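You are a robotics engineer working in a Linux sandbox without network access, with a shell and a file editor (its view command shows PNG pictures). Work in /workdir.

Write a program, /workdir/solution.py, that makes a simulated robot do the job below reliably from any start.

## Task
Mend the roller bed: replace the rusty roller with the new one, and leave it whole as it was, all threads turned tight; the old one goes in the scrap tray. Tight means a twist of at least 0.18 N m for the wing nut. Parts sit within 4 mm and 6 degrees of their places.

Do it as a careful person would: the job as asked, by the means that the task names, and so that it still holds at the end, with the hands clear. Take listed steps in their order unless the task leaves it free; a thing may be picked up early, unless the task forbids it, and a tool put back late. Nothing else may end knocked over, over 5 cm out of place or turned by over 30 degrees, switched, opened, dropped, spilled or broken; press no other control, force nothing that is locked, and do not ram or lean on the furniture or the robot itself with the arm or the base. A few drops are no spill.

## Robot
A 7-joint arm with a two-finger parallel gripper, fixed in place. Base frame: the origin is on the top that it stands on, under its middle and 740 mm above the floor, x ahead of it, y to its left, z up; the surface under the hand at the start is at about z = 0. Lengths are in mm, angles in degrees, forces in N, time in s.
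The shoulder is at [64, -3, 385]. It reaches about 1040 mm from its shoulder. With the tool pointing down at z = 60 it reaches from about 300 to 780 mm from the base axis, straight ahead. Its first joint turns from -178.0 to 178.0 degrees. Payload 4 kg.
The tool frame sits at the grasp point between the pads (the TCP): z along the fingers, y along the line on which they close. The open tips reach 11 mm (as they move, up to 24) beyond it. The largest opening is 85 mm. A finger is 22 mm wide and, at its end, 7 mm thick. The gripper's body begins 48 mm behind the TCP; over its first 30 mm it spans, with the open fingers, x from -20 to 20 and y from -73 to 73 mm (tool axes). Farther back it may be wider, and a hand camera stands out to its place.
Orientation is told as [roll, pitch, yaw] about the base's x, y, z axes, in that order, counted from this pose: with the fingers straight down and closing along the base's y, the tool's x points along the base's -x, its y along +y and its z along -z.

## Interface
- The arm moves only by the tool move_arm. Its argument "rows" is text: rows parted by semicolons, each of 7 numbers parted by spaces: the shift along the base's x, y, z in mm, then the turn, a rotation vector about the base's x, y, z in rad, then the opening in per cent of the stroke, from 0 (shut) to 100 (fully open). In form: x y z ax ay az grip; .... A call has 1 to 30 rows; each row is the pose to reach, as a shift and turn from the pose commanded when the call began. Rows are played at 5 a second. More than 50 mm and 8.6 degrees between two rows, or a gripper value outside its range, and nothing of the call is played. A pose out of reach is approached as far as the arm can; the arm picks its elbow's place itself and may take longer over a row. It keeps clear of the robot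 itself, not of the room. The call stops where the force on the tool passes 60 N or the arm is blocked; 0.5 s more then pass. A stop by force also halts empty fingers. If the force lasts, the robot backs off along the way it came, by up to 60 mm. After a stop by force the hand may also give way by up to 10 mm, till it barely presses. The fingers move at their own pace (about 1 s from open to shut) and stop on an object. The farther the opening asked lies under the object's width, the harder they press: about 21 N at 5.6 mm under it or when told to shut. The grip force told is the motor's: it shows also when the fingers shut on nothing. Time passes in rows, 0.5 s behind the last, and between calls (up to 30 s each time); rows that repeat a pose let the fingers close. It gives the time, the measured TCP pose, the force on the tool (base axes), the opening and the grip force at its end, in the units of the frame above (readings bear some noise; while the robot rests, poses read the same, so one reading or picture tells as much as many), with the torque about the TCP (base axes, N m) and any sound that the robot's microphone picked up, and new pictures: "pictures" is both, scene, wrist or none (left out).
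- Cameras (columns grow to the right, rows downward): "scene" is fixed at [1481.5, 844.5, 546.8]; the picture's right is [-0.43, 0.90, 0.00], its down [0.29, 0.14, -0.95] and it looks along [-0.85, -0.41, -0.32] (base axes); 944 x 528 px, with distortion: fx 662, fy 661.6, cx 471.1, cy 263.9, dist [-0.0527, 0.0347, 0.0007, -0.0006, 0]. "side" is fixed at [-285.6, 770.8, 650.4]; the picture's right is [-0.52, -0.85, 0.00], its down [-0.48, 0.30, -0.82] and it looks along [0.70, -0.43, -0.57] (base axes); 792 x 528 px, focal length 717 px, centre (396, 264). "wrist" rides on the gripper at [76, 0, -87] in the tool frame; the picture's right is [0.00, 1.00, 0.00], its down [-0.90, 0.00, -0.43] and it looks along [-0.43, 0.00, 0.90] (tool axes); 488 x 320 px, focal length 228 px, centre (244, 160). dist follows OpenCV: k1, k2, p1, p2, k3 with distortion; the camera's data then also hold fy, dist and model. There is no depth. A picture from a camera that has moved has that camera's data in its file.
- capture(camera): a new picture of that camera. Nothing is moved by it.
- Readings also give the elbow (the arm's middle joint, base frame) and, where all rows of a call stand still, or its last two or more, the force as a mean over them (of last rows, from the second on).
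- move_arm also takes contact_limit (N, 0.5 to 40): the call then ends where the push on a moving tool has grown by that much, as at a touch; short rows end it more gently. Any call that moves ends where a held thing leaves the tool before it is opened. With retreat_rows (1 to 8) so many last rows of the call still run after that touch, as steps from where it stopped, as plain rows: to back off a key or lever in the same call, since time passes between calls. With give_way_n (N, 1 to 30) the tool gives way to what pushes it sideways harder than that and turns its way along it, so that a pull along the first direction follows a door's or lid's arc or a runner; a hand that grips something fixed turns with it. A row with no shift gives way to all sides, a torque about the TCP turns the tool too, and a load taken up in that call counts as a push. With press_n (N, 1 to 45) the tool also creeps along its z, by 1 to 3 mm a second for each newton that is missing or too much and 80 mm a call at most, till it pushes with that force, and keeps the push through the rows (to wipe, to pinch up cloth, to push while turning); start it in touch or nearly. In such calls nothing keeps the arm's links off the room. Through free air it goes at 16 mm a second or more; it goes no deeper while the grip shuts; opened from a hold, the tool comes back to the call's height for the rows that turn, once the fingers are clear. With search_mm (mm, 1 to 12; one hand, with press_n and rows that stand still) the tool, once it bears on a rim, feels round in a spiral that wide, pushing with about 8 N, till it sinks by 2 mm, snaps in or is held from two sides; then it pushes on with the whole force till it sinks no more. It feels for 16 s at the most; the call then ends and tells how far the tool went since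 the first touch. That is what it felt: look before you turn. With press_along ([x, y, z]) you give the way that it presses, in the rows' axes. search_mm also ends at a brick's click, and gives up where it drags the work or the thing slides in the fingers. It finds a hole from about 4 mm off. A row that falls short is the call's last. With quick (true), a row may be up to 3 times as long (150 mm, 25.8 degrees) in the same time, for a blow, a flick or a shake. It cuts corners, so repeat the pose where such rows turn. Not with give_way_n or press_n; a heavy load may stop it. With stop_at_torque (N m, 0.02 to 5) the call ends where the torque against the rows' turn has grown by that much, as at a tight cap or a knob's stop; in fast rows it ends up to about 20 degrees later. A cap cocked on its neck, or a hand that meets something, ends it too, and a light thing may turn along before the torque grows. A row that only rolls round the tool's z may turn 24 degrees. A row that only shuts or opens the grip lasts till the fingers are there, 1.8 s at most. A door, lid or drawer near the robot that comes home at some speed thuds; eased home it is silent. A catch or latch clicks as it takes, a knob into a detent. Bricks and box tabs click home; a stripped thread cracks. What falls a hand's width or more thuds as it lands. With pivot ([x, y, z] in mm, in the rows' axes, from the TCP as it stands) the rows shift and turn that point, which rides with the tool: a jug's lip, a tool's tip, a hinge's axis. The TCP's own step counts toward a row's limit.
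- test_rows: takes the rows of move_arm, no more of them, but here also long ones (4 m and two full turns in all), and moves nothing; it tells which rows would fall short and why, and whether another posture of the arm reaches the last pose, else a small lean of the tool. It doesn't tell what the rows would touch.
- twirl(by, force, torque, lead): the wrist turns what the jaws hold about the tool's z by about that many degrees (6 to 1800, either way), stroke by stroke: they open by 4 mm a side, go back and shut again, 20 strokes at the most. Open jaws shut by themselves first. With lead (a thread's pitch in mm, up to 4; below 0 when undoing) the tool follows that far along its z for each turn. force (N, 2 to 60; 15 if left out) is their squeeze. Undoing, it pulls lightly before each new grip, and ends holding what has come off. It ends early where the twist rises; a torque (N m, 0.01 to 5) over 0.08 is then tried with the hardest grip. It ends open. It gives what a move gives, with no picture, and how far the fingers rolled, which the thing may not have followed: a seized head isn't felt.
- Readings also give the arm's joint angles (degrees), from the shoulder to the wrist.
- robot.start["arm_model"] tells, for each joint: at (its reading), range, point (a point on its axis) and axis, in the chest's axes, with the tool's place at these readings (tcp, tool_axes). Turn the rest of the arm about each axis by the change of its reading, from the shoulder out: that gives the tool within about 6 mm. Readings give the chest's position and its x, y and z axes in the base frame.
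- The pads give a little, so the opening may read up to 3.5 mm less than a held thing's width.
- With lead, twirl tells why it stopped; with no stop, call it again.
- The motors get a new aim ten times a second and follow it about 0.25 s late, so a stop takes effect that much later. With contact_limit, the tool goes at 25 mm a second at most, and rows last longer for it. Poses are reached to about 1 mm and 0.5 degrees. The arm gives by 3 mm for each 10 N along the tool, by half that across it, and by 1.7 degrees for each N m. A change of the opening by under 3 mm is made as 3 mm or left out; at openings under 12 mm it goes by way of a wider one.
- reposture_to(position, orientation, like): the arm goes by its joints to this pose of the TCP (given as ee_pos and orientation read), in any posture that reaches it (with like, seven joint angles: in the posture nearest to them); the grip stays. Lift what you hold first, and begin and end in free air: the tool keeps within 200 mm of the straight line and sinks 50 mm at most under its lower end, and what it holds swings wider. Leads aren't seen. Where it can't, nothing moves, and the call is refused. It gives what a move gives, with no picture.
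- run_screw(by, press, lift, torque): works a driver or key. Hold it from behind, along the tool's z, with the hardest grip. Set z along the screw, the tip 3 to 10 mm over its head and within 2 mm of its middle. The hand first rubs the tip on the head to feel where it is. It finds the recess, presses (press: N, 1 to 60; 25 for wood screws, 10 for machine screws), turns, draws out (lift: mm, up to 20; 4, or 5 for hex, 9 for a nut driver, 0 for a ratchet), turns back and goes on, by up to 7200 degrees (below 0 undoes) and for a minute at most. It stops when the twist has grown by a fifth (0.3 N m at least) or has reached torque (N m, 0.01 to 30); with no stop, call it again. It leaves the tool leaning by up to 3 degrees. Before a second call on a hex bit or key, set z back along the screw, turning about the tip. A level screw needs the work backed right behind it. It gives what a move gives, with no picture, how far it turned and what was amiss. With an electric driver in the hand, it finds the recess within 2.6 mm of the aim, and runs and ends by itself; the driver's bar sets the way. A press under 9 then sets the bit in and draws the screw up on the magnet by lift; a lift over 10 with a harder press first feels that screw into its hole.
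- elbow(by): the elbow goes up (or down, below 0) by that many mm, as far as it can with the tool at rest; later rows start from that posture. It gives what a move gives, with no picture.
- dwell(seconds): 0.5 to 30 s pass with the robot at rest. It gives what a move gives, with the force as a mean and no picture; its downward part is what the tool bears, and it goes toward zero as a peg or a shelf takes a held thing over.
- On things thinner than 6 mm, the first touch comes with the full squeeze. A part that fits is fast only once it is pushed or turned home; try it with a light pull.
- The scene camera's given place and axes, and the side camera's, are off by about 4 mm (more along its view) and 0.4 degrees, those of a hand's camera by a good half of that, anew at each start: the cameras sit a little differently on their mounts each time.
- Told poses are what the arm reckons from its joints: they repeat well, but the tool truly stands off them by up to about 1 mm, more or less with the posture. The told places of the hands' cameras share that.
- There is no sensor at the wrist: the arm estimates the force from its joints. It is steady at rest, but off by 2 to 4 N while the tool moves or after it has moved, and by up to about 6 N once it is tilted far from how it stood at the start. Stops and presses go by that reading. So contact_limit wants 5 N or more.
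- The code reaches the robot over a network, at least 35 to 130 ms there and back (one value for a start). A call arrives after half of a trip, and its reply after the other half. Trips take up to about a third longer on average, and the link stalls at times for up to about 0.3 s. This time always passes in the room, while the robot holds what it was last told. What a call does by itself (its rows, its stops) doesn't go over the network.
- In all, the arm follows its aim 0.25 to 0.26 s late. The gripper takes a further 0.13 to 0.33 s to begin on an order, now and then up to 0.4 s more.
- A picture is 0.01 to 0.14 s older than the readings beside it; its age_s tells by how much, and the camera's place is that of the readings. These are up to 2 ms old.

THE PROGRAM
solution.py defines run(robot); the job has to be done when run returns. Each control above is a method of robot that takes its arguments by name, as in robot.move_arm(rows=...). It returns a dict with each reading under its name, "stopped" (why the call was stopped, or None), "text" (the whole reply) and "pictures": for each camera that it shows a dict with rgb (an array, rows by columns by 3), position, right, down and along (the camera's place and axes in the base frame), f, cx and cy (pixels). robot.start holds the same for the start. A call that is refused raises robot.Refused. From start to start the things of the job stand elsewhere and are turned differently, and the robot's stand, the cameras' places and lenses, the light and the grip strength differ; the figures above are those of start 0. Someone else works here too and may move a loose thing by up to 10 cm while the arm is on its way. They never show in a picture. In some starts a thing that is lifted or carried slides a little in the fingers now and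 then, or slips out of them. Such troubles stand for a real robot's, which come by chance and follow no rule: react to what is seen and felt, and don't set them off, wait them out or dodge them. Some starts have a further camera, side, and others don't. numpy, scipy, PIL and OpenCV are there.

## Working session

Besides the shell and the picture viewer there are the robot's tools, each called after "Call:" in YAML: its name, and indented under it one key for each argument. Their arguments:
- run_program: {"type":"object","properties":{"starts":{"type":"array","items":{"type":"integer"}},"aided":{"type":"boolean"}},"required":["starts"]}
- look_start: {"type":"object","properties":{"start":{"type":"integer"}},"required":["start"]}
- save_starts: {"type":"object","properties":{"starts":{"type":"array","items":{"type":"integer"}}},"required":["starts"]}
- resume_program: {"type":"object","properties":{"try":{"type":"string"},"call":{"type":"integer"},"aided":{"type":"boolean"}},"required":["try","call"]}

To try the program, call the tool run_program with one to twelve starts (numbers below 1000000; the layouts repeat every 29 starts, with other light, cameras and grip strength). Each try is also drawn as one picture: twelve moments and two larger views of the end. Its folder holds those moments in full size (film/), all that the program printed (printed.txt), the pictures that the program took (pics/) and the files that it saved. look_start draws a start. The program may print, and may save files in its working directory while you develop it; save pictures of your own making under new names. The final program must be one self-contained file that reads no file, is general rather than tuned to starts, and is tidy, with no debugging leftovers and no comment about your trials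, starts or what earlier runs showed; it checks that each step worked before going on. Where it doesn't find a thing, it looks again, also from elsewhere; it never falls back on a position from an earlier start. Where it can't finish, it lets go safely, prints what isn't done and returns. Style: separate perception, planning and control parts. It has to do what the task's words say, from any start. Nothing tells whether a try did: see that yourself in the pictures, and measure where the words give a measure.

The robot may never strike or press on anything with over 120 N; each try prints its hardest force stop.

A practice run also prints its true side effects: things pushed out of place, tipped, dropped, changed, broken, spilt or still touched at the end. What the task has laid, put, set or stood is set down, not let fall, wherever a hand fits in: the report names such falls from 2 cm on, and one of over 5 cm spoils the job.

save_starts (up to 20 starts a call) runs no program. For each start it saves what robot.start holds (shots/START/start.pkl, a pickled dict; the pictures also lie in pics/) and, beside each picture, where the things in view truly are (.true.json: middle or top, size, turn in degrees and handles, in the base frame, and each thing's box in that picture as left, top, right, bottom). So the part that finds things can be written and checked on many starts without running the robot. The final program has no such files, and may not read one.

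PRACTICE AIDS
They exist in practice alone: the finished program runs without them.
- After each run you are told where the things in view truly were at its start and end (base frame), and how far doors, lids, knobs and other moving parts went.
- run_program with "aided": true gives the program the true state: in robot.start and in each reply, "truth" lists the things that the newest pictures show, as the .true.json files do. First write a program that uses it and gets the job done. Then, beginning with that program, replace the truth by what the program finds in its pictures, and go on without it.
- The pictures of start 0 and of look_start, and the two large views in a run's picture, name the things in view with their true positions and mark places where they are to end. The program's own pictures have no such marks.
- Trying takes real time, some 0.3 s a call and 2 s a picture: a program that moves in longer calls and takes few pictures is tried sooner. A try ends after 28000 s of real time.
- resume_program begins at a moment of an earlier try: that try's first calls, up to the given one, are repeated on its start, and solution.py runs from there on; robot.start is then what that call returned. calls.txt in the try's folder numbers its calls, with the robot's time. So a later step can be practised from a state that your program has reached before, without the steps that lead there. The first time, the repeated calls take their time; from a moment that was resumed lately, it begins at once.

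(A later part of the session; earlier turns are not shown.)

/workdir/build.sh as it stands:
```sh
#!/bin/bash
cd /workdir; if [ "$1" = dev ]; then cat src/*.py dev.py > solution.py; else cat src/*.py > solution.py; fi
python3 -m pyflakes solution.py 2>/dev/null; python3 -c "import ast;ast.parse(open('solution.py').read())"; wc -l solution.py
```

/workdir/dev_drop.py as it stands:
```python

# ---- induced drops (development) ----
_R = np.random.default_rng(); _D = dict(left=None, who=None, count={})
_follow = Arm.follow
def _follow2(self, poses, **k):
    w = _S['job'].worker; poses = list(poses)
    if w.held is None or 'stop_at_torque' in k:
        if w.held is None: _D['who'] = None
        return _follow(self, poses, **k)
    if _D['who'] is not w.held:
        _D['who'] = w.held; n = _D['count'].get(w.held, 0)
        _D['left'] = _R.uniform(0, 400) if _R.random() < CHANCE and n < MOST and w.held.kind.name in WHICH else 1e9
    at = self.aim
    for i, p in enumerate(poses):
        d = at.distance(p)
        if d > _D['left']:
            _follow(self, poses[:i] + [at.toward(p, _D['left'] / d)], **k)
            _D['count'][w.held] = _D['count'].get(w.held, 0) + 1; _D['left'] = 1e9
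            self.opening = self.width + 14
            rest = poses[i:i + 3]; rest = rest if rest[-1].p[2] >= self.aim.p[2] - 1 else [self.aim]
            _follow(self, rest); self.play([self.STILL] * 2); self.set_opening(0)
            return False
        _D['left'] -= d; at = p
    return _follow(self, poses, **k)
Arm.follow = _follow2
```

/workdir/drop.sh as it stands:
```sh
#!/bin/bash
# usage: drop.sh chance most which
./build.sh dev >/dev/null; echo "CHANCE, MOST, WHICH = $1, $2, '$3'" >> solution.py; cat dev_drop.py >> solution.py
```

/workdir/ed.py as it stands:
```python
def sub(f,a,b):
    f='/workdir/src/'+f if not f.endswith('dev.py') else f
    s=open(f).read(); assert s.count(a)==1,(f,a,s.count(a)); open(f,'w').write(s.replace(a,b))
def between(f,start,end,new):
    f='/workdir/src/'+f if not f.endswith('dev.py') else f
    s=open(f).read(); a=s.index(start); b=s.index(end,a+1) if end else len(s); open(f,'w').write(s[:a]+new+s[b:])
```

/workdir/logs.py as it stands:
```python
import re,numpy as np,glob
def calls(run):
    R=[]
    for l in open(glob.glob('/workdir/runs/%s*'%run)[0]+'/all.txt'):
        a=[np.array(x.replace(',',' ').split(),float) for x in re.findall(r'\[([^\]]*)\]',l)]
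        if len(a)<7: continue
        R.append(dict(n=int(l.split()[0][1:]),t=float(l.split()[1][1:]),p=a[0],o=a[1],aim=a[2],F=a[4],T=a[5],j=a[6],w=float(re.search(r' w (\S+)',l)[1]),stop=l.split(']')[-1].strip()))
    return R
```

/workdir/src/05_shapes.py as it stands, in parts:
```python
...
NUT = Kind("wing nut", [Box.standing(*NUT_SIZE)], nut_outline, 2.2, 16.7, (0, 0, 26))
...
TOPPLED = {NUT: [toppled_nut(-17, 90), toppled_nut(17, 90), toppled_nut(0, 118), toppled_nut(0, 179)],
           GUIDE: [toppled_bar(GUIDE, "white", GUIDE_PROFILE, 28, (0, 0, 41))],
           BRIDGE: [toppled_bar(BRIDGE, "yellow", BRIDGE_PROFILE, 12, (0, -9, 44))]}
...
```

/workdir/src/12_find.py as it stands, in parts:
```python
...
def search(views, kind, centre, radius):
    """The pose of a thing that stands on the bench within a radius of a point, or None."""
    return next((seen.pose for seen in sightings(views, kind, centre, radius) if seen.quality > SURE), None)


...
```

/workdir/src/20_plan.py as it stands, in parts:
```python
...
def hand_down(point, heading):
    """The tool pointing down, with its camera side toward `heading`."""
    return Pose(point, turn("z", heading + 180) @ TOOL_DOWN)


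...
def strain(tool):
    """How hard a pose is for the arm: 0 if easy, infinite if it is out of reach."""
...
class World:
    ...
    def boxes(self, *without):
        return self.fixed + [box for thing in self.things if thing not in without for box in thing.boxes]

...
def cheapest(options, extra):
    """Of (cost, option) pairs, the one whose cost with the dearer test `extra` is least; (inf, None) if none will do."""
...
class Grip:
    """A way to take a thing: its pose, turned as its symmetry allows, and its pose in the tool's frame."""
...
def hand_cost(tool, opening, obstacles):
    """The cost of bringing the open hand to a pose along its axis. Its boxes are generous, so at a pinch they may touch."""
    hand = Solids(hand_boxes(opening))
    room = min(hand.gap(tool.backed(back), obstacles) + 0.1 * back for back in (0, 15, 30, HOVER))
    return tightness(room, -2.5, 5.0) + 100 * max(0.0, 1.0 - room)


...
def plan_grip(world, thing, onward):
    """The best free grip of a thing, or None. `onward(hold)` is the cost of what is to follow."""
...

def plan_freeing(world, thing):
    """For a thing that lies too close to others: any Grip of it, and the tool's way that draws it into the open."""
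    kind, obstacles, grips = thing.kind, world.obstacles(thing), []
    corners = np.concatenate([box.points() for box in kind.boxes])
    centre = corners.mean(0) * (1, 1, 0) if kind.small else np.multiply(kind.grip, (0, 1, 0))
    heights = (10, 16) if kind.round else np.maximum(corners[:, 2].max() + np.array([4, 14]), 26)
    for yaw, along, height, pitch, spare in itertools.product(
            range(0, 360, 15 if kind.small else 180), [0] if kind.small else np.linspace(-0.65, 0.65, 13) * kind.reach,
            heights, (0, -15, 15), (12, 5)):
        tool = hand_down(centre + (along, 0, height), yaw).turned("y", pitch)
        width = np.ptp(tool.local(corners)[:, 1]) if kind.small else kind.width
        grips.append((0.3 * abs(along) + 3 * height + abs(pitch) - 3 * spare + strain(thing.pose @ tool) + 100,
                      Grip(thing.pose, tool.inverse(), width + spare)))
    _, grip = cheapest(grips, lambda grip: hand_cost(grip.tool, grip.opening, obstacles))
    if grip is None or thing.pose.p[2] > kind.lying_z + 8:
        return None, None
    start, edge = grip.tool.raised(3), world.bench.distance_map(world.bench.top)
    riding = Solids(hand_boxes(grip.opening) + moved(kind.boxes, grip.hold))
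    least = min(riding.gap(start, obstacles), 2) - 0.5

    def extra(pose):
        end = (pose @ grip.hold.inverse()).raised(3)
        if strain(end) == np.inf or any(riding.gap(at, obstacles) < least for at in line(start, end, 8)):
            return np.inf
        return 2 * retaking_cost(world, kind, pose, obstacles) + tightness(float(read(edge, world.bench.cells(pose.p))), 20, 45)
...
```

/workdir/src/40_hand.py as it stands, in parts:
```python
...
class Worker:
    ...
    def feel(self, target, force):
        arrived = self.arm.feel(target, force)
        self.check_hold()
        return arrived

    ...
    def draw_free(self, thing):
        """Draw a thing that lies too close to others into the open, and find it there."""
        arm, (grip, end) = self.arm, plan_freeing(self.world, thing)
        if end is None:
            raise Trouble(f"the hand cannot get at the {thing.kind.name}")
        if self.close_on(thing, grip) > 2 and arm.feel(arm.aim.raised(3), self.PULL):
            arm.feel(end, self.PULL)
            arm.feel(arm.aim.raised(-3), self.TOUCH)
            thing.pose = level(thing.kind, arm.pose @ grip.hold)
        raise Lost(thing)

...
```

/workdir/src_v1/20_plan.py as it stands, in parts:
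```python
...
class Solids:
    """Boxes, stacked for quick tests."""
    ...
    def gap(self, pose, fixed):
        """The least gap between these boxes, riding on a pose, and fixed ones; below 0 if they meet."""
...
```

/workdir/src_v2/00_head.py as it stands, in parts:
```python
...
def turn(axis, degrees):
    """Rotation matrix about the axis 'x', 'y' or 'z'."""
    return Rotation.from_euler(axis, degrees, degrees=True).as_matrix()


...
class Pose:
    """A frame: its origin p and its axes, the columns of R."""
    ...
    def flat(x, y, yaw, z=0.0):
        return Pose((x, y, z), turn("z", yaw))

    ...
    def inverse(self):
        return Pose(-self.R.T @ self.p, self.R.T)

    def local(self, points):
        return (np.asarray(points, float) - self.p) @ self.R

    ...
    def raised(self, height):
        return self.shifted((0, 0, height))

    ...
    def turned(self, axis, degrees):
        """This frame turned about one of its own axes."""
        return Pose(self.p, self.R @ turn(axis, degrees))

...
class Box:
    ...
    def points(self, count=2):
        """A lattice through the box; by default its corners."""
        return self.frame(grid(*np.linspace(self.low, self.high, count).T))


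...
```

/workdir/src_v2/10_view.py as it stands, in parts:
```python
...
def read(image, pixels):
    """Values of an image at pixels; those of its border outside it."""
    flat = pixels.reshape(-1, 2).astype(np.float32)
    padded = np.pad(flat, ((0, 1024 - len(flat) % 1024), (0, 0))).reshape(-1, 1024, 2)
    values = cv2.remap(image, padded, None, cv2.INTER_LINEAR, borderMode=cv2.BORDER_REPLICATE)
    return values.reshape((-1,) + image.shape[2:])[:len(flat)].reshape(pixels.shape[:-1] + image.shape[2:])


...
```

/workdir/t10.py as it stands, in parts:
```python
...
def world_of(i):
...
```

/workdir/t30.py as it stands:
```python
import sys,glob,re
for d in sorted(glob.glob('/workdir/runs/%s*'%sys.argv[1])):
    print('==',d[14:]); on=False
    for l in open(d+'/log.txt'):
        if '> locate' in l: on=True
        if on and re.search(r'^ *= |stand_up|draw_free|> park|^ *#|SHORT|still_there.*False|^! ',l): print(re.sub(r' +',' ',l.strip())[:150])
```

Call:
run_program:
  starts: [38,39,40]
  aided: true

```text
start 38: the program ran to its end; ended at 254 s after 135 calls; force stops 0; side effects: none; picture: runs/037_start38/film.png
truly, at the start (base frame, mm): roller middle [454.0, -80.0, 47.0], turned 0.0 degrees; roller middle [518.0, -80.0, 47.0], turned 0.0 degrees; new roller middle [477.0, 92.0, 19.0], turned -106.0 degrees; roller middle [646.0, -80.0, 47.0], turned 0.0 degrees; side guide middle [550.0, -175.0, 68.0], turned 0.0 degrees; side guide middle [550.0, 15.0, 68.0], turned 0.0 degrees; gauge bridge middle [550.0, -80.0, 97.0], turned 0.0 degrees; wing nut middle [550.0, -175.0, 123.0], turned 0.0 degrees; wing nut middle [550.0, 15.0, 123.0], turned 0.0 degrees; rusty roller middle [582.0, -80.0, 47.0], turned 0.0 degrees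; bed scrap top [934.0, 35.0, 4.0], turned 18.0 degrees
truly, at the end (base frame, mm): roller middle [454.0, -80.0, 47.0], turned 0.0 degrees; roller middle [518.0, -80.0, 47.0], turned 0.0 degrees; new roller middle [477.0, 92.0, 19.0], turned -106.0 degrees; roller middle [646.0, -80.0, 47.0], turned 0.0 degrees; side guide middle [550.0, -175.0, 68.0], turned 0.0 degrees; side guide middle [550.0, 15.0, 68.0], turned 0.0 degrees; gauge bridge middle [550.0, -80.0, 97.0], turned 0.0 degrees; wing nut middle [599.0, -239.0, 11.0], turned -90.0 degrees; wing nut middle [550.0, 15.0, 123.0], turned 0.0 degrees; rusty roller middle [582.0, -80.0, 47.0], turned 0.0 degrees; bed scrap top [934.0, 35.0, 4.0], turned 18.0 degrees
Stopped: no toss place. Not done: toss; toss; toss; toss; toss; toss; end.
back #133 calls 136 t 254.2

start 39: the program ran to its end; ended at 575 s after 320 calls; force stops 0; side effects: none; picture: runs/037_start39/film.png
truly, at the start (base frame, mm): roller middle [726.0, -188.0, 47.0], turned 135.0 degrees; roller middle [680.0, -143.0, 47.0], turned 135.0 degrees; new roller middle [808.0, -298.0, 27.0], turned 135.0 degrees; roller middle [590.0, -52.0, 47.0], turned 135.0 degrees; side guide middle [725.0, -53.0, 68.0], turned 135.0 degrees; side guide middle [591.0, -187.0, 68.0], turned 135.0 degrees; gauge bridge middle [658.0, -120.0, 97.0], turned 135.0 degrees; wing nut middle [725.0, -53.0, 123.0], turned 135.0 degrees; wing nut middle [591.0, -187.0, 123.0], turned 135.0 degrees; rusty roller middle [635.0, -97.0, 47.0], turned 135.0 degrees; bed scrap top [299.0, 85.0, 4.0], turned 143.0 degrees; scrap tray middle [299.0, 85.0, 20.0], turned 143.0 degrees
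truly, at the end (base frame, mm): roller middle [726.0, -188.0, 47.0], turned 135.0 degrees; roller middle [680.0, -143.0, 47.0], turned 135.0 degrees; new roller middle [808.0, -298.0, 27.0], turned 135.0 degrees; roller middle [590.0, -52.0, 47.0], turned 135.0 degrees; side guide middle [725.0, -53.0, 68.0], turned 135.0 degrees; side guide middle [591.0, -187.0, 68.0], turned 135.0 degrees; gauge bridge middle [658.0, -120.0, 97.0], turned 135.0 degrees; wing nut middle [589.0, -12.0, 17.0], turned 91.0 degrees; wing nut middle [591.0, -187.0, 123.0], turned 135.0 degrees; rusty roller middle [635.0, -97.0, 47.0], turned 135.0 degrees; bed scrap top [299.0, 85.0, 4.0], turned 143.0 degrees; leaflet middle [442.0, -287.0, 133.0], turned 142.0 degrees; scrap tray middle [299.0, 85.0, 20.0], turned 143.0 degrees
Stopped: the hand cannot get at the wing nut. Not done: toss; toss; toss; toss; end.
TOSS; locate wing nut #129; stand_up wing nut #160; draw_free wing nut #160; back #171; locate wing nut #173; stand_up wing nut #191; DROP wing nut is  #216 z73; back #216; locate wing nut #218; stand_up wing nut #232; locate wing nut #254; DROP wing nut is  #276 z61; back #276; locate wing nut #278; TOSS; locate wing nut #304; draw_free wing nut #318; back #318 calls 321 t 575.4

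start 40: the program ran to its end; ended at 244 s after 131 calls; force stops 0; side effects: none; picture: runs/037_start40/film.png
truly, at the start (base frame, mm): roller middle [307.0, 335.0, 47.0], turned 45.0 degrees; roller middle [352.0, 380.0, 47.0], turned 45.0 degrees; new roller middle [196.0, 253.0, 27.0], turned 45.0 degrees; roller middle [443.0, 471.0, 47.0], turned 45.0 degrees; side guide middle [442.0, 336.0, 68.0], turned 45.0 degrees; side guide middle [308.0, 470.0, 68.0], turned 45.0 degrees; gauge bridge middle [375.0, 403.0, 97.0], turned 45.0 degrees; wing nut middle [442.0, 336.0, 123.0], turned 45.0 degrees; wing nut middle [307.0, 470.0, 123.0], turned 45.0 degrees; rusty roller middle [397.0, 426.0, 47.0], turned 45.0 degrees; bed scrap top [590.0, 699.0, 4.0], turned 26.0 degrees
truly, at the end (base frame, mm): roller middle [307.0, 335.0, 47.0], turned 45.0 degrees; roller middle [352.0, 380.0, 47.0], turned 45.0 degrees; new roller middle [196.0, 253.0, 27.0], turned 45.0 degrees; roller middle [443.0, 471.0, 47.0], turned 45.0 degrees; side guide middle [442.0, 336.0, 68.0], turned 45.0 degrees; side guide middle [308.0, 470.0, 68.0], turned 45.0 degrees; gauge bridge middle [375.0, 403.0, 97.0], turned 45.0 degrees; wing nut middle [527.0, 332.0, 11.0], turned 137.0 degrees; wing nut middle [307.0, 470.0, 123.0], turned 45.0 degrees; rusty roller middle [397.0, 426.0, 47.0], turned 45.0 degrees; bed scrap top [590.0, 699.0, 4.0], turned 26.0 degrees; scrap tray middle [590.0, 699.0, 20.0], turned 26.0 degrees
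Stopped: no toss place. Not done: toss; toss; toss; toss; toss; toss; end.
back #129 calls 132 t 243.9
```

```bash
cd /workdir; python3 t30.py 037 | grep -v "= False"
```

```text
== 037_start38
== 037_start39
= TOPPLED [442.4 126.7 0.2][ 0. 0. 84.6] ERR [1. 0.9 0.2] yaw -1.4 tilt 90
> stand_up wing nut #160
> draw_free wing nut #160
= TOPPLED [455.4 122.4 0. ][ 0. 0. 115.2] ERR [-0. -0.1 -0. ] yaw 0.2 tilt 90
> stand_up wing nut #191
#216 t368 [509.9 133.6 72.9] F [1.1, 0.2, 0.8] Tz 0.12 w 0.0 stopped in row 4: the held thing left the tool; the commanded pose is now the measured on
= TOPPLED [506.1 223.3 0.3][ 0. 0. 172.6] ERR [ 0.9 -0.2 0.3] yaw 0.6 tilt 90
> stand_up wing nut #232
= [508.7 212.4 -0. ][ 0. 0. -96.] ERR [ 0.7 0.4 -0.2] yaw -0.0 tilt 0
#276 t471 [532.5 154.8 61.1] F [0.6, 2.4, -0.3] Tz -0.16 w 0.0 stopped in row 4: the held thing left the tool; the commanded pose is now the measured 
= [528.4 165.2 -0. ][ 0. 0. -153.8] ERR [ 0.4 0.2 -0.2] yaw 0.2 tilt 0
= [590.1 -11.3 7.7][ 0. 0. -90.2] ERR [1.1 0.7 1.5] yaw -1.2 tilt 0
> draw_free wing nut #318
== 037_start40
```

```bash
cd /workdir; for d in runs/0{17,21,26,28,29,30,31,32,33,34,35,36,37}_start*; do n=$(grep -o "DROP [a-z ]*#[0-9]* z[0-9]*" $d/printed.txt | tr '\n' ';'); c=$(grep -c "> lift\|> undo" $d/log.txt); [ -n "$n" ] && echo "$d $c $n"; done; ls -d runs/0{21,26,28,33}_start* | wc -l
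```

```text
runs/017_start2 16 DROP wing nut sli #471 z161;
runs/017_start5 10 DROP bridge slipp #342 z61;
runs/017_start7 12 DROP wing nut sli #455 z162;
runs/021_start0 11 DROP bridge is no #341 z170;
runs/021_start5 8 DROP side guide i #294 z65;
runs/026_start0 13 DROP wing nut is  #361 z165;
runs/026_start7 18 DROP new roller i #278 z70;
runs/026_start8 13 DROP wing nut is  #441 z165;
runs/028_start8 13 DROP bridge is no #365 z66;
runs/033_start32 13 DROP wing nut is  #470 z165;
runs/034_start34 8 DROP wing nut is  #287 z24;
runs/037_start39 6 DROP wing nut is  #216 z73;DROP wing nut is  #276 z61;
24
```

```bash
cd /workdir; python3 - <<'E'
from logs import *
np.set_printoptions(precision=0,suppress=True,linewidth=200)
for r,n in (('026_start0',361),('026_start8',441),('033_start32',470),('026_start7',278),('028_start8',365),('037_start39',216),('037_start39',276)):
    C=calls(r); print(r)
    for c in C:
        if n-5<=c['n']<=n: print('  ',c['n'],c['t'],c['p'],c['w'],c['stop'][:50])
    l=open('runs/%s/log.txt'%r).read(); i=l.index('#%d t'%n); m=re.search(r'\n +=( .*ERR.*)',l[i:]); print('   ->',m[1])
E
```

```text
026_start0
   356 590.9 [613. 182.  26.] 34.4 
   357 592.3 [613. 182.  26.] 16.7 
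   358 593.0 [613. 182.  26.] 16.7 
   359 595.0 [613. 182.  61.] 16.7 
   360 595.8 [613. 182.  61.] 16.7 
   361 597.5 [613. 182. 165.] 0.0 stopped in row 4: the held thing left the tool; th
   ->   [614.6 182.9   0.2][  0.    0.  -10.7] ERR [-0.4 -1.1  0. ] yaw 0.3 tilt 0
026_start8
   436 749.0 [ 86. 384.  26.] 16.9 
   437 751.0 [ 86. 384.  61.] 16.9 
   438 751.8 [ 86. 384.  61.] 16.9 
   439 753.0 [ 86. 384.  76.] 16.9 
   440 754.4 [ 86. 384. 165.] 16.9 
   441 755.4 [131. 395. 165.] 0.0 stopped in row 3: the held thing left the tool; th
   ->   [106.2 391.5   0. ][  0.    0.  152.8] ERR [ 0.2 -0.5 -0.1] yaw -0.2 tilt 0
033_start32
   465 806.6 [ -6. 360.  26.] 16.7 
   466 807.3 [ -6. 360.  26.] 16.7 
   467 809.4 [ -5. 360.  61.] 16.7 
   468 810.2 [ -5. 360.  61.] 16.7 
   469 811.7 [ -6. 361. 166.] 16.7 
   470 813.0 [ 72. 409. 165.] 0.0 stopped in row 5: the held thing left the tool; th
   ->   [ 40.2 392.3   0.1][ 0.   0.  97.2] ERR [ 0.2  1.3 -0. ] yaw 0.2 tilt 0
026_start7
   273 481.4 [ 739. -224.   73.] 52.1 
   274 483.4 [ 740. -226.   37.] 52.1 
   275 484.2 [ 740. -226.   38.] 52.1 
   276 485.6 [ 740. -226.   38.] 37.6 
   277 486.4 [ 740. -226.   38.] 37.6 
   278 488.5 [ 741. -224.   70.] 0.0 stopped in row 2: the held thing left the tool; th
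   ->   [ 736.6 -227.7   25.2][ 0.  -0.2 45.3] ERR [ 0.6  0.3 -1.8] yaw 0.3 tilt 23
028_start8
   360 588.0 [537. 534.  67.] 49.7 
   361 590.0 [538. 534.  32.] 49.7 
   362 590.8 [538. 534.  32.] 49.7 
   363 592.2 [538. 534.  32.] 31.7 
   364 593.0 [538. 534.  32.] 31.7 
   365 595.0 [538. 535.  66.] 0.0 stopped in row 2: the held thing left the tool; th
   ->   [523.  531.9   0.1][   0.     0.  -174.1] ERR [-0.  -0.1  0.1] yaw -0.1 tilt 0
037_start39
   211 359.6 [497. 132.  73.] 39.3 
   212 360.9 [505. 132.  73.] 39.3 
   213 362.3 [510. 133.  73.] 39.3 
   214 363.6 [510. 134.  73.] 39.3 
   215 366.0 [510. 134.  73.] 39.3 
   216 367.6 [510. 134.  73.] 0.0 stopped in row 4: the held thing left the tool; th
   ->  TOPPLED [506.1 223.3   0.3][  0.    0.  172.6] ERR [ 0.9 -0.2  0.3] yaw 0.6 tilt 90
037_start39
   271 464.6 [508. 213.  26.] 16.9 
   272 465.4 [508. 213.  26.] 16.9 
   273 467.3 [509. 213.  62.] 16.9 
   274 468.1 [509. 213.  61.] 16.9 
   275 469.5 [519. 189.  61.] 16.9 
   276 470.8 [532. 155.  61.] 0.0 stopped in row 4: the held thing left the tool; th
   ->   [528.4 165.2  -0. ][   0.     0.  -153.8] ERR [ 0.4  0.2 -0.2] yaw 0.2 tilt 0
```

```bash
cd /workdir; python3 - <<'E'
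from ed import *
between('20_plan.py','def plan_freeing(','    start, edge = ','''def plan_freeing(world, thing):
    """For a thing that lies too close to others: any Grip of it, and the tool's way that draws it into the open."""
    kind, obstacles, grips = thing.kind, world.obstacles(thing), []
    corners = np.concatenate([box.points() for box in kind.boxes])
    centre = corners.mean(0) * (1, 1, 0) if kind.small else np.multiply(kind.grip, (0, 1, 0))
    heights = (10, 16) if kind.round else np.maximum(corners[:, 2].max() + np.array([4, 11]), 26)
    shifts = (0, -4, 4, -8, 8) if kind.small else np.linspace(-0.65, 0.65, 13) * kind.reach
    for yaw, along, height, pitch, spare in itertools.product(
            range(0, 360, 15 if kind.small else 180), shifts, heights, (0, -12, 12, -24, 24), (12, 5)):
        tool = hand_down(centre + turn("z", yaw) @ (along, 0, height), yaw).turned("y", pitch)
        width = np.ptp(tool.local(corners)[:, 1]) if kind.small else kind.width
        cost = 40 * abs(along) / kind.reach + 3 * height + abs(pitch) - 3 * spare + 100
        grips.append((cost + strain(thing.pose @ tool), Grip(thing.pose, tool.inverse(), width + spare)))
    _, grip = cheapest(grips, lambda grip: hand_cost(grip.tool, grip.opening, obstacles))
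    if grip is None or thing.pose.p[2] > kind.lying_z + 20:
        return None, None
''')
sub('40_hand.py','arm.feel(arm.aim.raised(-3), self.TOUCH)','arm.feel(arm.aim.raised(thing.kind.lying_z - thing.pose.p[2] - 3), self.TOUCH)')
s=open('/workdir/dev_drop.py').read()
s=s.replace("_R.uniform(0, 400) if","_R.uniform(20, 300) if self.aim.p[2] < 55 and")
open('/workdir/dev_drop.py','w').write(s)
E
cat > t31.py <<'E'
from t10 import *
rng=np.random.default_rng(1); n=0;ok=0
for i in range(0,29,2):
    w=world_of(i); th=w.things[3]; s=''
    for k in range(6):
        K=[NUT,NUT,NUT]+TOPPLED[NUT][:3]; K=K[k]; th.kind=K; yaw=rng.uniform(0,360)
        side=rng.choice([-1,1])
        p=np.array([rng.uniform(-140,140),side*107,0]) if k%2 else np.array([side*118,rng.uniform(-60,60),6]); d=np.array([0,side,0]) if k%2 else np.array([side,0,0])
        obs=Solids([b for b in w.boxes(th) if k%2 or b.high[2]!=12])
        for t in range(60):
            th.pose=w.bed@Pose.flat(*(p+t*d)[:2],yaw,p[2])
            if Solids(K.boxes).gap(th.pose,obs)>0.5: break
        t0=time.time(); g=plan_grip(w,th,lambda h:0.)
        r='G' if g else ('F' if plan_freeing(w,th)[1] else '-'); s+=' %s%.0f'%(r,time.time()-t0)
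    print(i,s,flush=True)
E
python3 t31.py
```

```text
0  -2 -4 G0 F1 -2 F2
2  G0 G0 F3 F3 -2 F1
4  G0 F3 G0 F2 -2 G0
6  G0 G0 -2 F2 -2 F2
8  F3 F3 -1 G0 -1 F3
10  -2 G0 -1 G0 -2 -4
12  -3 F3 G0 F2 -2 G0
14  -2 F2 F3 F2 F3 G0
16  G0 F3 -2 F3 -2 F2
18  -2 F3 G0 F3 -2 -2
20  G0 G0 F2 G0 -2 -3
22  -2 G0 F2 F3 -2 F2
24  -2 G0 -4 -2 -2 G0
26  G0 G0 G0 F4 -2 F2
28  G0 F3 F3 F3 -1 F3
```

```bash
cd /workdir; ./drop.sh 0.8 1 "wing nut side guide bridge new roller"
cat > t32.py <<'E'
import sys,glob,re
for d in sorted(glob.glob('/workdir/runs/%s*'%sys.argv[1])):
    print('==',d[14:])
    T=open(d+'/log.txt').read()
    for m in re.finditer(r'> locate (.*)\n(?:.*\n)*? *([=!] .*)',T): print('  ',m[1],re.sub(r' +',' ',m[2])[:120])
E
```

```text
(no output)
```

Call:
run_program:
  starts: [41,42,43,44,45,46]
  aided: true

```text
start 41: the program ran to its end; ended at 1298 s after 762 calls; force stops 0; side effects: bed bridge was dropped, not set down; bed guide2 was dropped, not set down; bed guide1 was dropped, not set down; picture: runs/038_start41/film.png
truly, at the start (base frame, mm): roller middle [454.0, 70.0, 47.0], turned 0.0 degrees; roller middle [518.0, 70.0, 47.0], turned 0.0 degrees; new roller middle [374.0, 157.0, 19.0], turned 15.0 degrees; roller middle [646.0, 70.0, 47.0], turned 0.0 degrees; side guide middle [550.0, -25.0, 68.0], turned 0.0 degrees; side guide middle [550.0, 165.0, 68.0], turned 0.0 degrees; gauge bridge middle [550.0, 70.0, 97.0], turned 0.0 degrees; wing nut middle [550.0, -25.0, 123.0], turned 0.0 degrees; wing nut middle [550.0, 165.0, 123.0], turned 0.0 degrees; rusty roller middle [582.0, 70.0, 47.0], turned 0.0 degrees; bed scrap top [795.0, 95.0, 4.0], turned -1.0 degrees; leaflet middle [635.0, 392.0, 133.0],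 turned 7.0 degrees
truly, at the end (base frame, mm): roller middle [454.0, 70.0, 47.0], turned 0.0 degrees; roller middle [519.0, 70.0, 47.0], turned 0.0 degrees; new roller middle [582.0, 71.0, 47.0], turned 180.0 degrees; roller middle [646.0, 70.0, 47.0], turned 0.0 degrees; side guide middle [551.0, -25.0, 68.0], turned 0.0 degrees; side guide middle [551.0, 165.0, 68.0], turned 0.0 degrees; gauge bridge middle [384.0, 193.0, 15.0], turned -10.0 degrees; wing nut middle [598.0, -90.0, 11.0], turned 81.0 degrees; wing nut middle [378.0, 216.0, 13.0], turned -14.0 degrees; rusty roller middle [788.0, 96.0, 23.0], turned -1.0 degrees; bed scrap top [795.0, 95.0, 4.0], turned -1.0 degrees; leaflet middle [636.0, 399.0, 133.0], turned 6.0 degrees
Stopped: the bridge is not where it should be. Not done: put back the bridge; turn a wing nut on and tight; turn a wing nut on and tight.
DROP new roller i #290 z164; back #290; locate new roller #292; DROP side guide i #339 z166; back #339; locate side guide #341; DROP side guide i #388 z167; back #388; locate side guide #390; draw_free side guide #399; back #410; locate side guide #412; DROP bridge is no #457 z168; back #457; locate bridge #459; back #482; locate bridge #484; back #507; locate bridge #508; back #528; locate bridge #529; back #548; locate bridge #550; back #571; locate bridge #573; back #595; locate bridge #597; back #622; locate bridge #624; back #645; locate bridge #647; back #665; locate bridge #667; back #685; locate bridge #687; back #712; locate bridge #714; back #735; locate bridge #737; back #758; back #760 calls 763 t 1297.8

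start 42: the program ran to its end; ended at 828 s after 404 calls; force stops 0; side effects: bed guide1 on the floor; picture: runs/038_start42/film.png
truly, at the start (base frame, mm): roller middle [229.0, -342.0, 47.0], turned -45.0 degrees; roller middle [274.0, -387.0, 47.0], turned -45.0 degrees; new roller middle [147.0, -232.0, 27.0], turned -45.0 degrees; roller middle [365.0, -478.0, 47.0], turned -45.0 degrees; side guide middle [230.0, -477.0, 68.0], turned -45.0 degrees; side guide middle [364.0, -343.0, 68.0], turned -45.0 degrees; gauge bridge middle [297.0, -410.0, 97.0], turned -45.0 degrees; wing nut middle [230.0, -477.0, 123.0], turned -45.0 degrees; wing nut middle [364.0, -343.0, 123.0], turned -45.0 degrees; rusty roller middle [320.0, -433.0, 47.0], turned -45.0 degrees; bed scrap top [565.0, -712.0, 4.0], turned -13.0 degrees; leaflet middle [488.0, -144.0, 133.0], turned -30.0 degrees
truly, at the end (base frame, mm): roller middle [229.0, -342.0, 47.0], turned -45.0 degrees; roller middle [274.0, -387.0, 47.0], turned -45.0 degrees; new roller middle [321.0, -432.0, 47.0], turned 135.0 degrees; roller middle [365.0, -478.0, 47.0], turned -45.0 degrees; side guide middle [-34.0, -872.0, -726.0], turned -53.0 degrees; side guide middle [364.0, -343.0, 68.0], turned -45.0 degrees; gauge bridge middle [593.0, -467.0, 15.0], turned -45.0 degrees; wing nut middle [202.0, -555.0, 11.0], turned 171.0 degrees; wing nut middle [449.0, -362.0, 11.0], turned 23.0 degrees; rusty roller middle [577.0, -705.0, 23.0], turned 165.0 degrees; bed scrap top [565.0, -712.0, 4.0], turned -13.0 degrees
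Stopped: the side guide is nowhere to be seen. Not done: put back a side guide; put back the bridge; turn a wing nut on and tight; turn a wing nut on and tight.
DROP new roller i #288 z171; back #288; locate new roller #290; DROP side guide i #358 z164; back #358; locate side guide #360; back #402 calls 405 t 828.3

start 43: the program ran to its end; ended at 1123 s after 636 calls; force stops 0; side effects: none; picture: runs/038_start43/film.png
truly, at the start (base frame, mm): roller middle [236.0, 335.0, 47.0], turned 45.0 degrees; roller middle [281.0, 380.0, 47.0], turned 45.0 degrees; new roller middle [126.0, 253.0, 27.0], turned 45.0 degrees; roller middle [372.0, 471.0, 47.0], turned 45.0 degrees; side guide middle [371.0, 336.0, 68.0], turned 45.0 degrees; side guide middle [237.0, 470.0, 68.0], turned 45.0 degrees; gauge bridge middle [304.0, 403.0, 97.0], turned 45.0 degrees; wing nut middle [371.0, 336.0, 123.0], turned 45.0 degrees; wing nut middle [237.0, 470.0, 123.0], turned 45.0 degrees; rusty roller middle [327.0, 426.0, 47.0], turned 45.0 degrees; bed scrap top [496.0, 731.0, 4.0], turned 72.0 degrees; leaflet middle [-3.0, 588.0, 133.0], turned 47.0 degrees
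truly, at the end (base frame, mm): roller middle [236.0, 335.0, 47.0], turned 45.0 degrees; roller middle [281.0, 380.0, 47.0], turned 45.0 degrees; new roller middle [327.0, 426.0, 47.0], turned 45.0 degrees; roller middle [372.0, 471.0, 47.0], turned 45.0 degrees; side guide middle [371.0, 336.0, 68.0], turned 45.0 degrees; side guide middle [236.0, 470.0, 68.0], turned 45.0 degrees; gauge bridge middle [304.0, 404.0, 97.0], turned 45.0 degrees; wing nut middle [371.0, 336.0, 123.0], turned 77.0 degrees; wing nut middle [237.0, 470.0, 123.0], turned 116.0 degrees; rusty roller middle [506.0, 762.0, 23.0], turned 73.0 degrees; bed scrap top [496.0, 731.0, 4.0], turned 72.0 degrees; leaflet middle [-3.0, 588.0, 133.0], turned 47.0 degrees; scrap tray middle [496.0, 731.0, 20.0], turned 72.0 degrees
The roller bed is mended.
back #286; locate rusty roller #287; DROP new roller i #315 z170; back #315; locate new roller #317; DROP side guide i #386 z167; back #386; locate side guide #388; DROP wing nut is  #433 z139; back #433; locate wing nut #435; DROP wing nut is  #546 z166; back #546; back #555; back #634 calls 637 t 1122.9

start 44: the program ran to its end; ended at 1231 s after 747 calls; force stops 0; side effects: none; picture: runs/038_start44/film.png
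truly, at the start (base frame, mm): roller middle [201.0, 300.0, 47.0], turned 45.0 degrees; roller middle [246.0, 345.0, 47.0], turned 45.0 degrees; new roller middle [66.0, 435.0, 19.0], turned -23.0 degrees; roller middle [336.0, 436.0, 47.0], turned 45.0 degrees; side guide middle [336.0, 301.0, 68.0], turned 45.0 degrees; side guide middle [201.0, 435.0, 68.0], turned 45.0 degrees; gauge bridge middle [269.0, 368.0, 97.0], turned 45.0 degrees; wing nut middle [336.0, 301.0, 123.0], turned 45.0 degrees; wing nut middle [201.0, 435.0, 123.0], turned 45.0 degrees; rusty roller middle [291.0, 390.0, 47.0], turned 45.0 degrees; bed scrap top [414.0, 637.0, 4.0], turned 28.0 degrees; scrap tray middle [414.0, 637.0, 20.0], turned 28.0 degrees
truly, at the end (base frame, mm): roller middle [201.0, 300.0, 47.0], turned 45.0 degrees; roller middle [246.0, 345.0, 47.0], turned 45.0 degrees; new roller middle [292.0, 390.0, 47.0], turned 45.0 degrees; roller middle [336.0, 436.0, 47.0], turned 45.0 degrees; side guide middle [336.0, 301.0, 68.0], turned 45.0 degrees; side guide middle [201.0, 436.0, 68.0], turned 45.0 degrees; gauge bridge middle [269.0, 368.0, 97.0], turned 45.0 degrees; wing nut middle [336.0, 301.0, 123.0], turned -82.0 degrees; wing nut middle [201.0, 435.0, 123.0], turned 122.0 degrees; rusty roller middle [414.0, 636.0, 23.0], turned 28.0 degrees; bed scrap top [414.0, 637.0, 4.0], turned 28.0 degrees; leaflet middle [35.0, 671.0, 133.0], turned 45.0 degrees; scrap tray middle [414.0, 637.0, 20.0], turned 28.0 degrees
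The roller bed is mended.
DROP new roller i #294 z174; back #294; locate new roller #296; DROP side guide i #366 z151; back #366; locate side guide #368; back #383; locate bridge #384; DROP bridge is no #417 z109; back #417; locate bridge #419; back #454; back #456; DROP wing nut is  #519 z165; back #519; locate wing nut #521; DROP wing nut is  #649 z139; back #649; locate wing nut #651; back #745 calls 748 t 1230.5

start 45: the program ran to its end; ended at 1104 s after 648 calls; force stops 0; side effects: none; picture: runs/038_start45/film.png
truly, at the start (base frame, mm): roller middle [655.0, -117.0, 47.0], turned 135.0 degrees; roller middle [610.0, -72.0, 47.0], turned 135.0 degrees; new roller middle [737.0, -228.0, 27.0], turned 135.0 degrees; roller middle [519.0, 19.0, 47.0], turned 135.0 degrees; side guide middle [654.0, 18.0, 68.0], turned 135.0 degrees; side guide middle [520.0, -116.0, 68.0], turned 135.0 degrees; gauge bridge middle [587.0, -49.0, 97.0], turned 135.0 degrees; wing nut middle [654.0, 18.0, 123.0], turned 135.0 degrees; wing nut middle [520.0, -116.0, 123.0], turned 135.0 degrees; rusty roller middle [564.0, -27.0, 47.0], turned 135.0 degrees; bed scrap top [340.0, 127.0, 4.0], turned 124.0 degrees; leaflet middle [432.0, -290.0, 133.0], turned 144.0 degrees
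truly, at the end (base frame, mm): roller middle [655.0, -117.0, 47.0], turned 135.0 degrees; roller middle [610.0, -72.0, 47.0], turned 135.0 degrees; new roller middle [565.0, -26.0, 47.0], turned -45.0 degrees; roller middle [519.0, 19.0, 47.0], turned 135.0 degrees; side guide middle [655.0, 18.0, 68.0], turned 135.0 degrees; side guide middle [519.0, -116.0, 68.0], turned 135.0 degrees; gauge bridge middle [587.0, -49.0, 97.0], turned 135.0 degrees; wing nut middle [654.0, 18.0, 123.0], turned -124.0 degrees; wing nut middle [520.0, -116.0, 123.0], turned -168.0 degrees; rusty roller middle [340.0, 129.0, 23.0], turned 124.0 degrees; bed scrap top [340.0, 127.0, 4.0], turned 124.0 degrees; leaflet middle [432.0, -290.0, 133.0], turned 144.0 degrees; scrap tray middle [340.0, 127.0, 20.0], turned 124.0 degrees
The roller bed is mended.
DROP new roller i #293 z177; back #293; locate new roller #295; DROP side guide i #341 z166; back #341; locate side guide #343; DROP bridge is no #414 z167; back #414; locate bridge #416; DROP wing nut is  #463 z165; back #463; locate wing nut #465; back #646 calls 649 t 1104.1

start 46: the program ran to its end; ended at 776 s after 391 calls; force stops 0; side effects: bed guide1 on the floor; picture: runs/038_start46/film.png
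truly, at the start (base frame, mm): roller middle [330.0, 404.0, 47.0], turned 90.0 degrees; roller middle [330.0, 468.0, 47.0], turned 90.0 degrees; new roller middle [310.0, 267.0, 27.0], turned 90.0 degrees; roller middle [330.0, 596.0, 47.0], turned 90.0 degrees; side guide middle [425.0, 500.0, 68.0], turned 90.0 degrees; side guide middle [235.0, 500.0, 68.0], turned 90.0 degrees; gauge bridge middle [330.0, 500.0, 97.0], turned 90.0 degrees; wing nut middle [425.0, 500.0, 123.0], turned 90.0 degrees; wing nut middle [235.0, 500.0, 123.0], turned 90.0 degrees; rusty roller middle [330.0, 532.0, 47.0], turned 90.0 degrees; bed scrap top [174.0, 823.0, 4.0], turned 86.0 degrees
truly, at the end (base frame, mm): roller middle [330.0, 404.0, 47.0], turned 90.0 degrees; roller middle [330.0, 468.0, 47.0], turned 90.0 degrees; new roller middle [332.0, 533.0, 47.0], turned 90.0 degrees; roller middle [330.0, 596.0, 47.0], turned 90.0 degrees; side guide middle [922.0, 706.0, -728.0], turned -62.0 degrees; side guide middle [146.0, 516.0, 14.0], turned 90.0 degrees; gauge bridge middle [218.0, 700.0, 15.0], turned 83.0 degrees; wing nut middle [494.0, 550.0, 11.0], turned 179.0 degrees; wing nut middle [138.0, 315.0, 11.0], turned 90.0 degrees; rusty roller middle [175.0, 826.0, 23.0], turned -94.0 degrees; bed scrap top [174.0, 823.0, 4.0], turned 86.0 degrees; leaflet middle [-2.0, 454.0, 133.0], turned 93.0 degrees; scrap tray middle [174.0, 823.0, 20.0], turned 86.0 degrees
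Stopped: the side guide is nowhere to be seen. Not done: put back a side guide; put back a side guide; put back the bridge; turn a wing nut on and tight; turn a wing nut on and tight.
DROP new roller i #283 z177; back #283; locate new roller #285; DROP side guide i #332 z168; back #332; locate side guide #334; back #389 calls 392 t 776.0
```

```bash
cd /workdir && ls && wc -l src/*.py
```

```text
base.py
build.sh
dev.py
dev_data.py
dev_drop.py
dev_survey.py
dev_topple.py
dev_toss.py
drop.sh
e1.py
ed.py
lib.py
logs.py
mont.py
pics
runs
shots
solution.py
src
src_v1
src_v2
start0
t1.py
t10.py
t11.py
t12.py
t13.py
t14.py
t15.py
t16.py
t17.py
t18.py
t19.py
t2.py
t20.py
t21.py
t22.py
t23.py
t24.py
t25.py
t26.py
t27.py
t28.py
t29.py
t3.py
t30.py
t31.py
t32.py
t4.py
t5.py
t6.py
t7.py
t8.py
t9.py
topple.sh
toss.sh
util.py
v
   190 src/00_head.py
   278 src/05_shapes.py
   114 src/10_view.py
   104 src/11_fit.py
   207 src/12_find.py
   504 src/20_plan.py
   123 src/30_control.py
   282 src/40_hand.py
   159 src/45_nuts.py
   226 src/50_job.py
  2187 total
```

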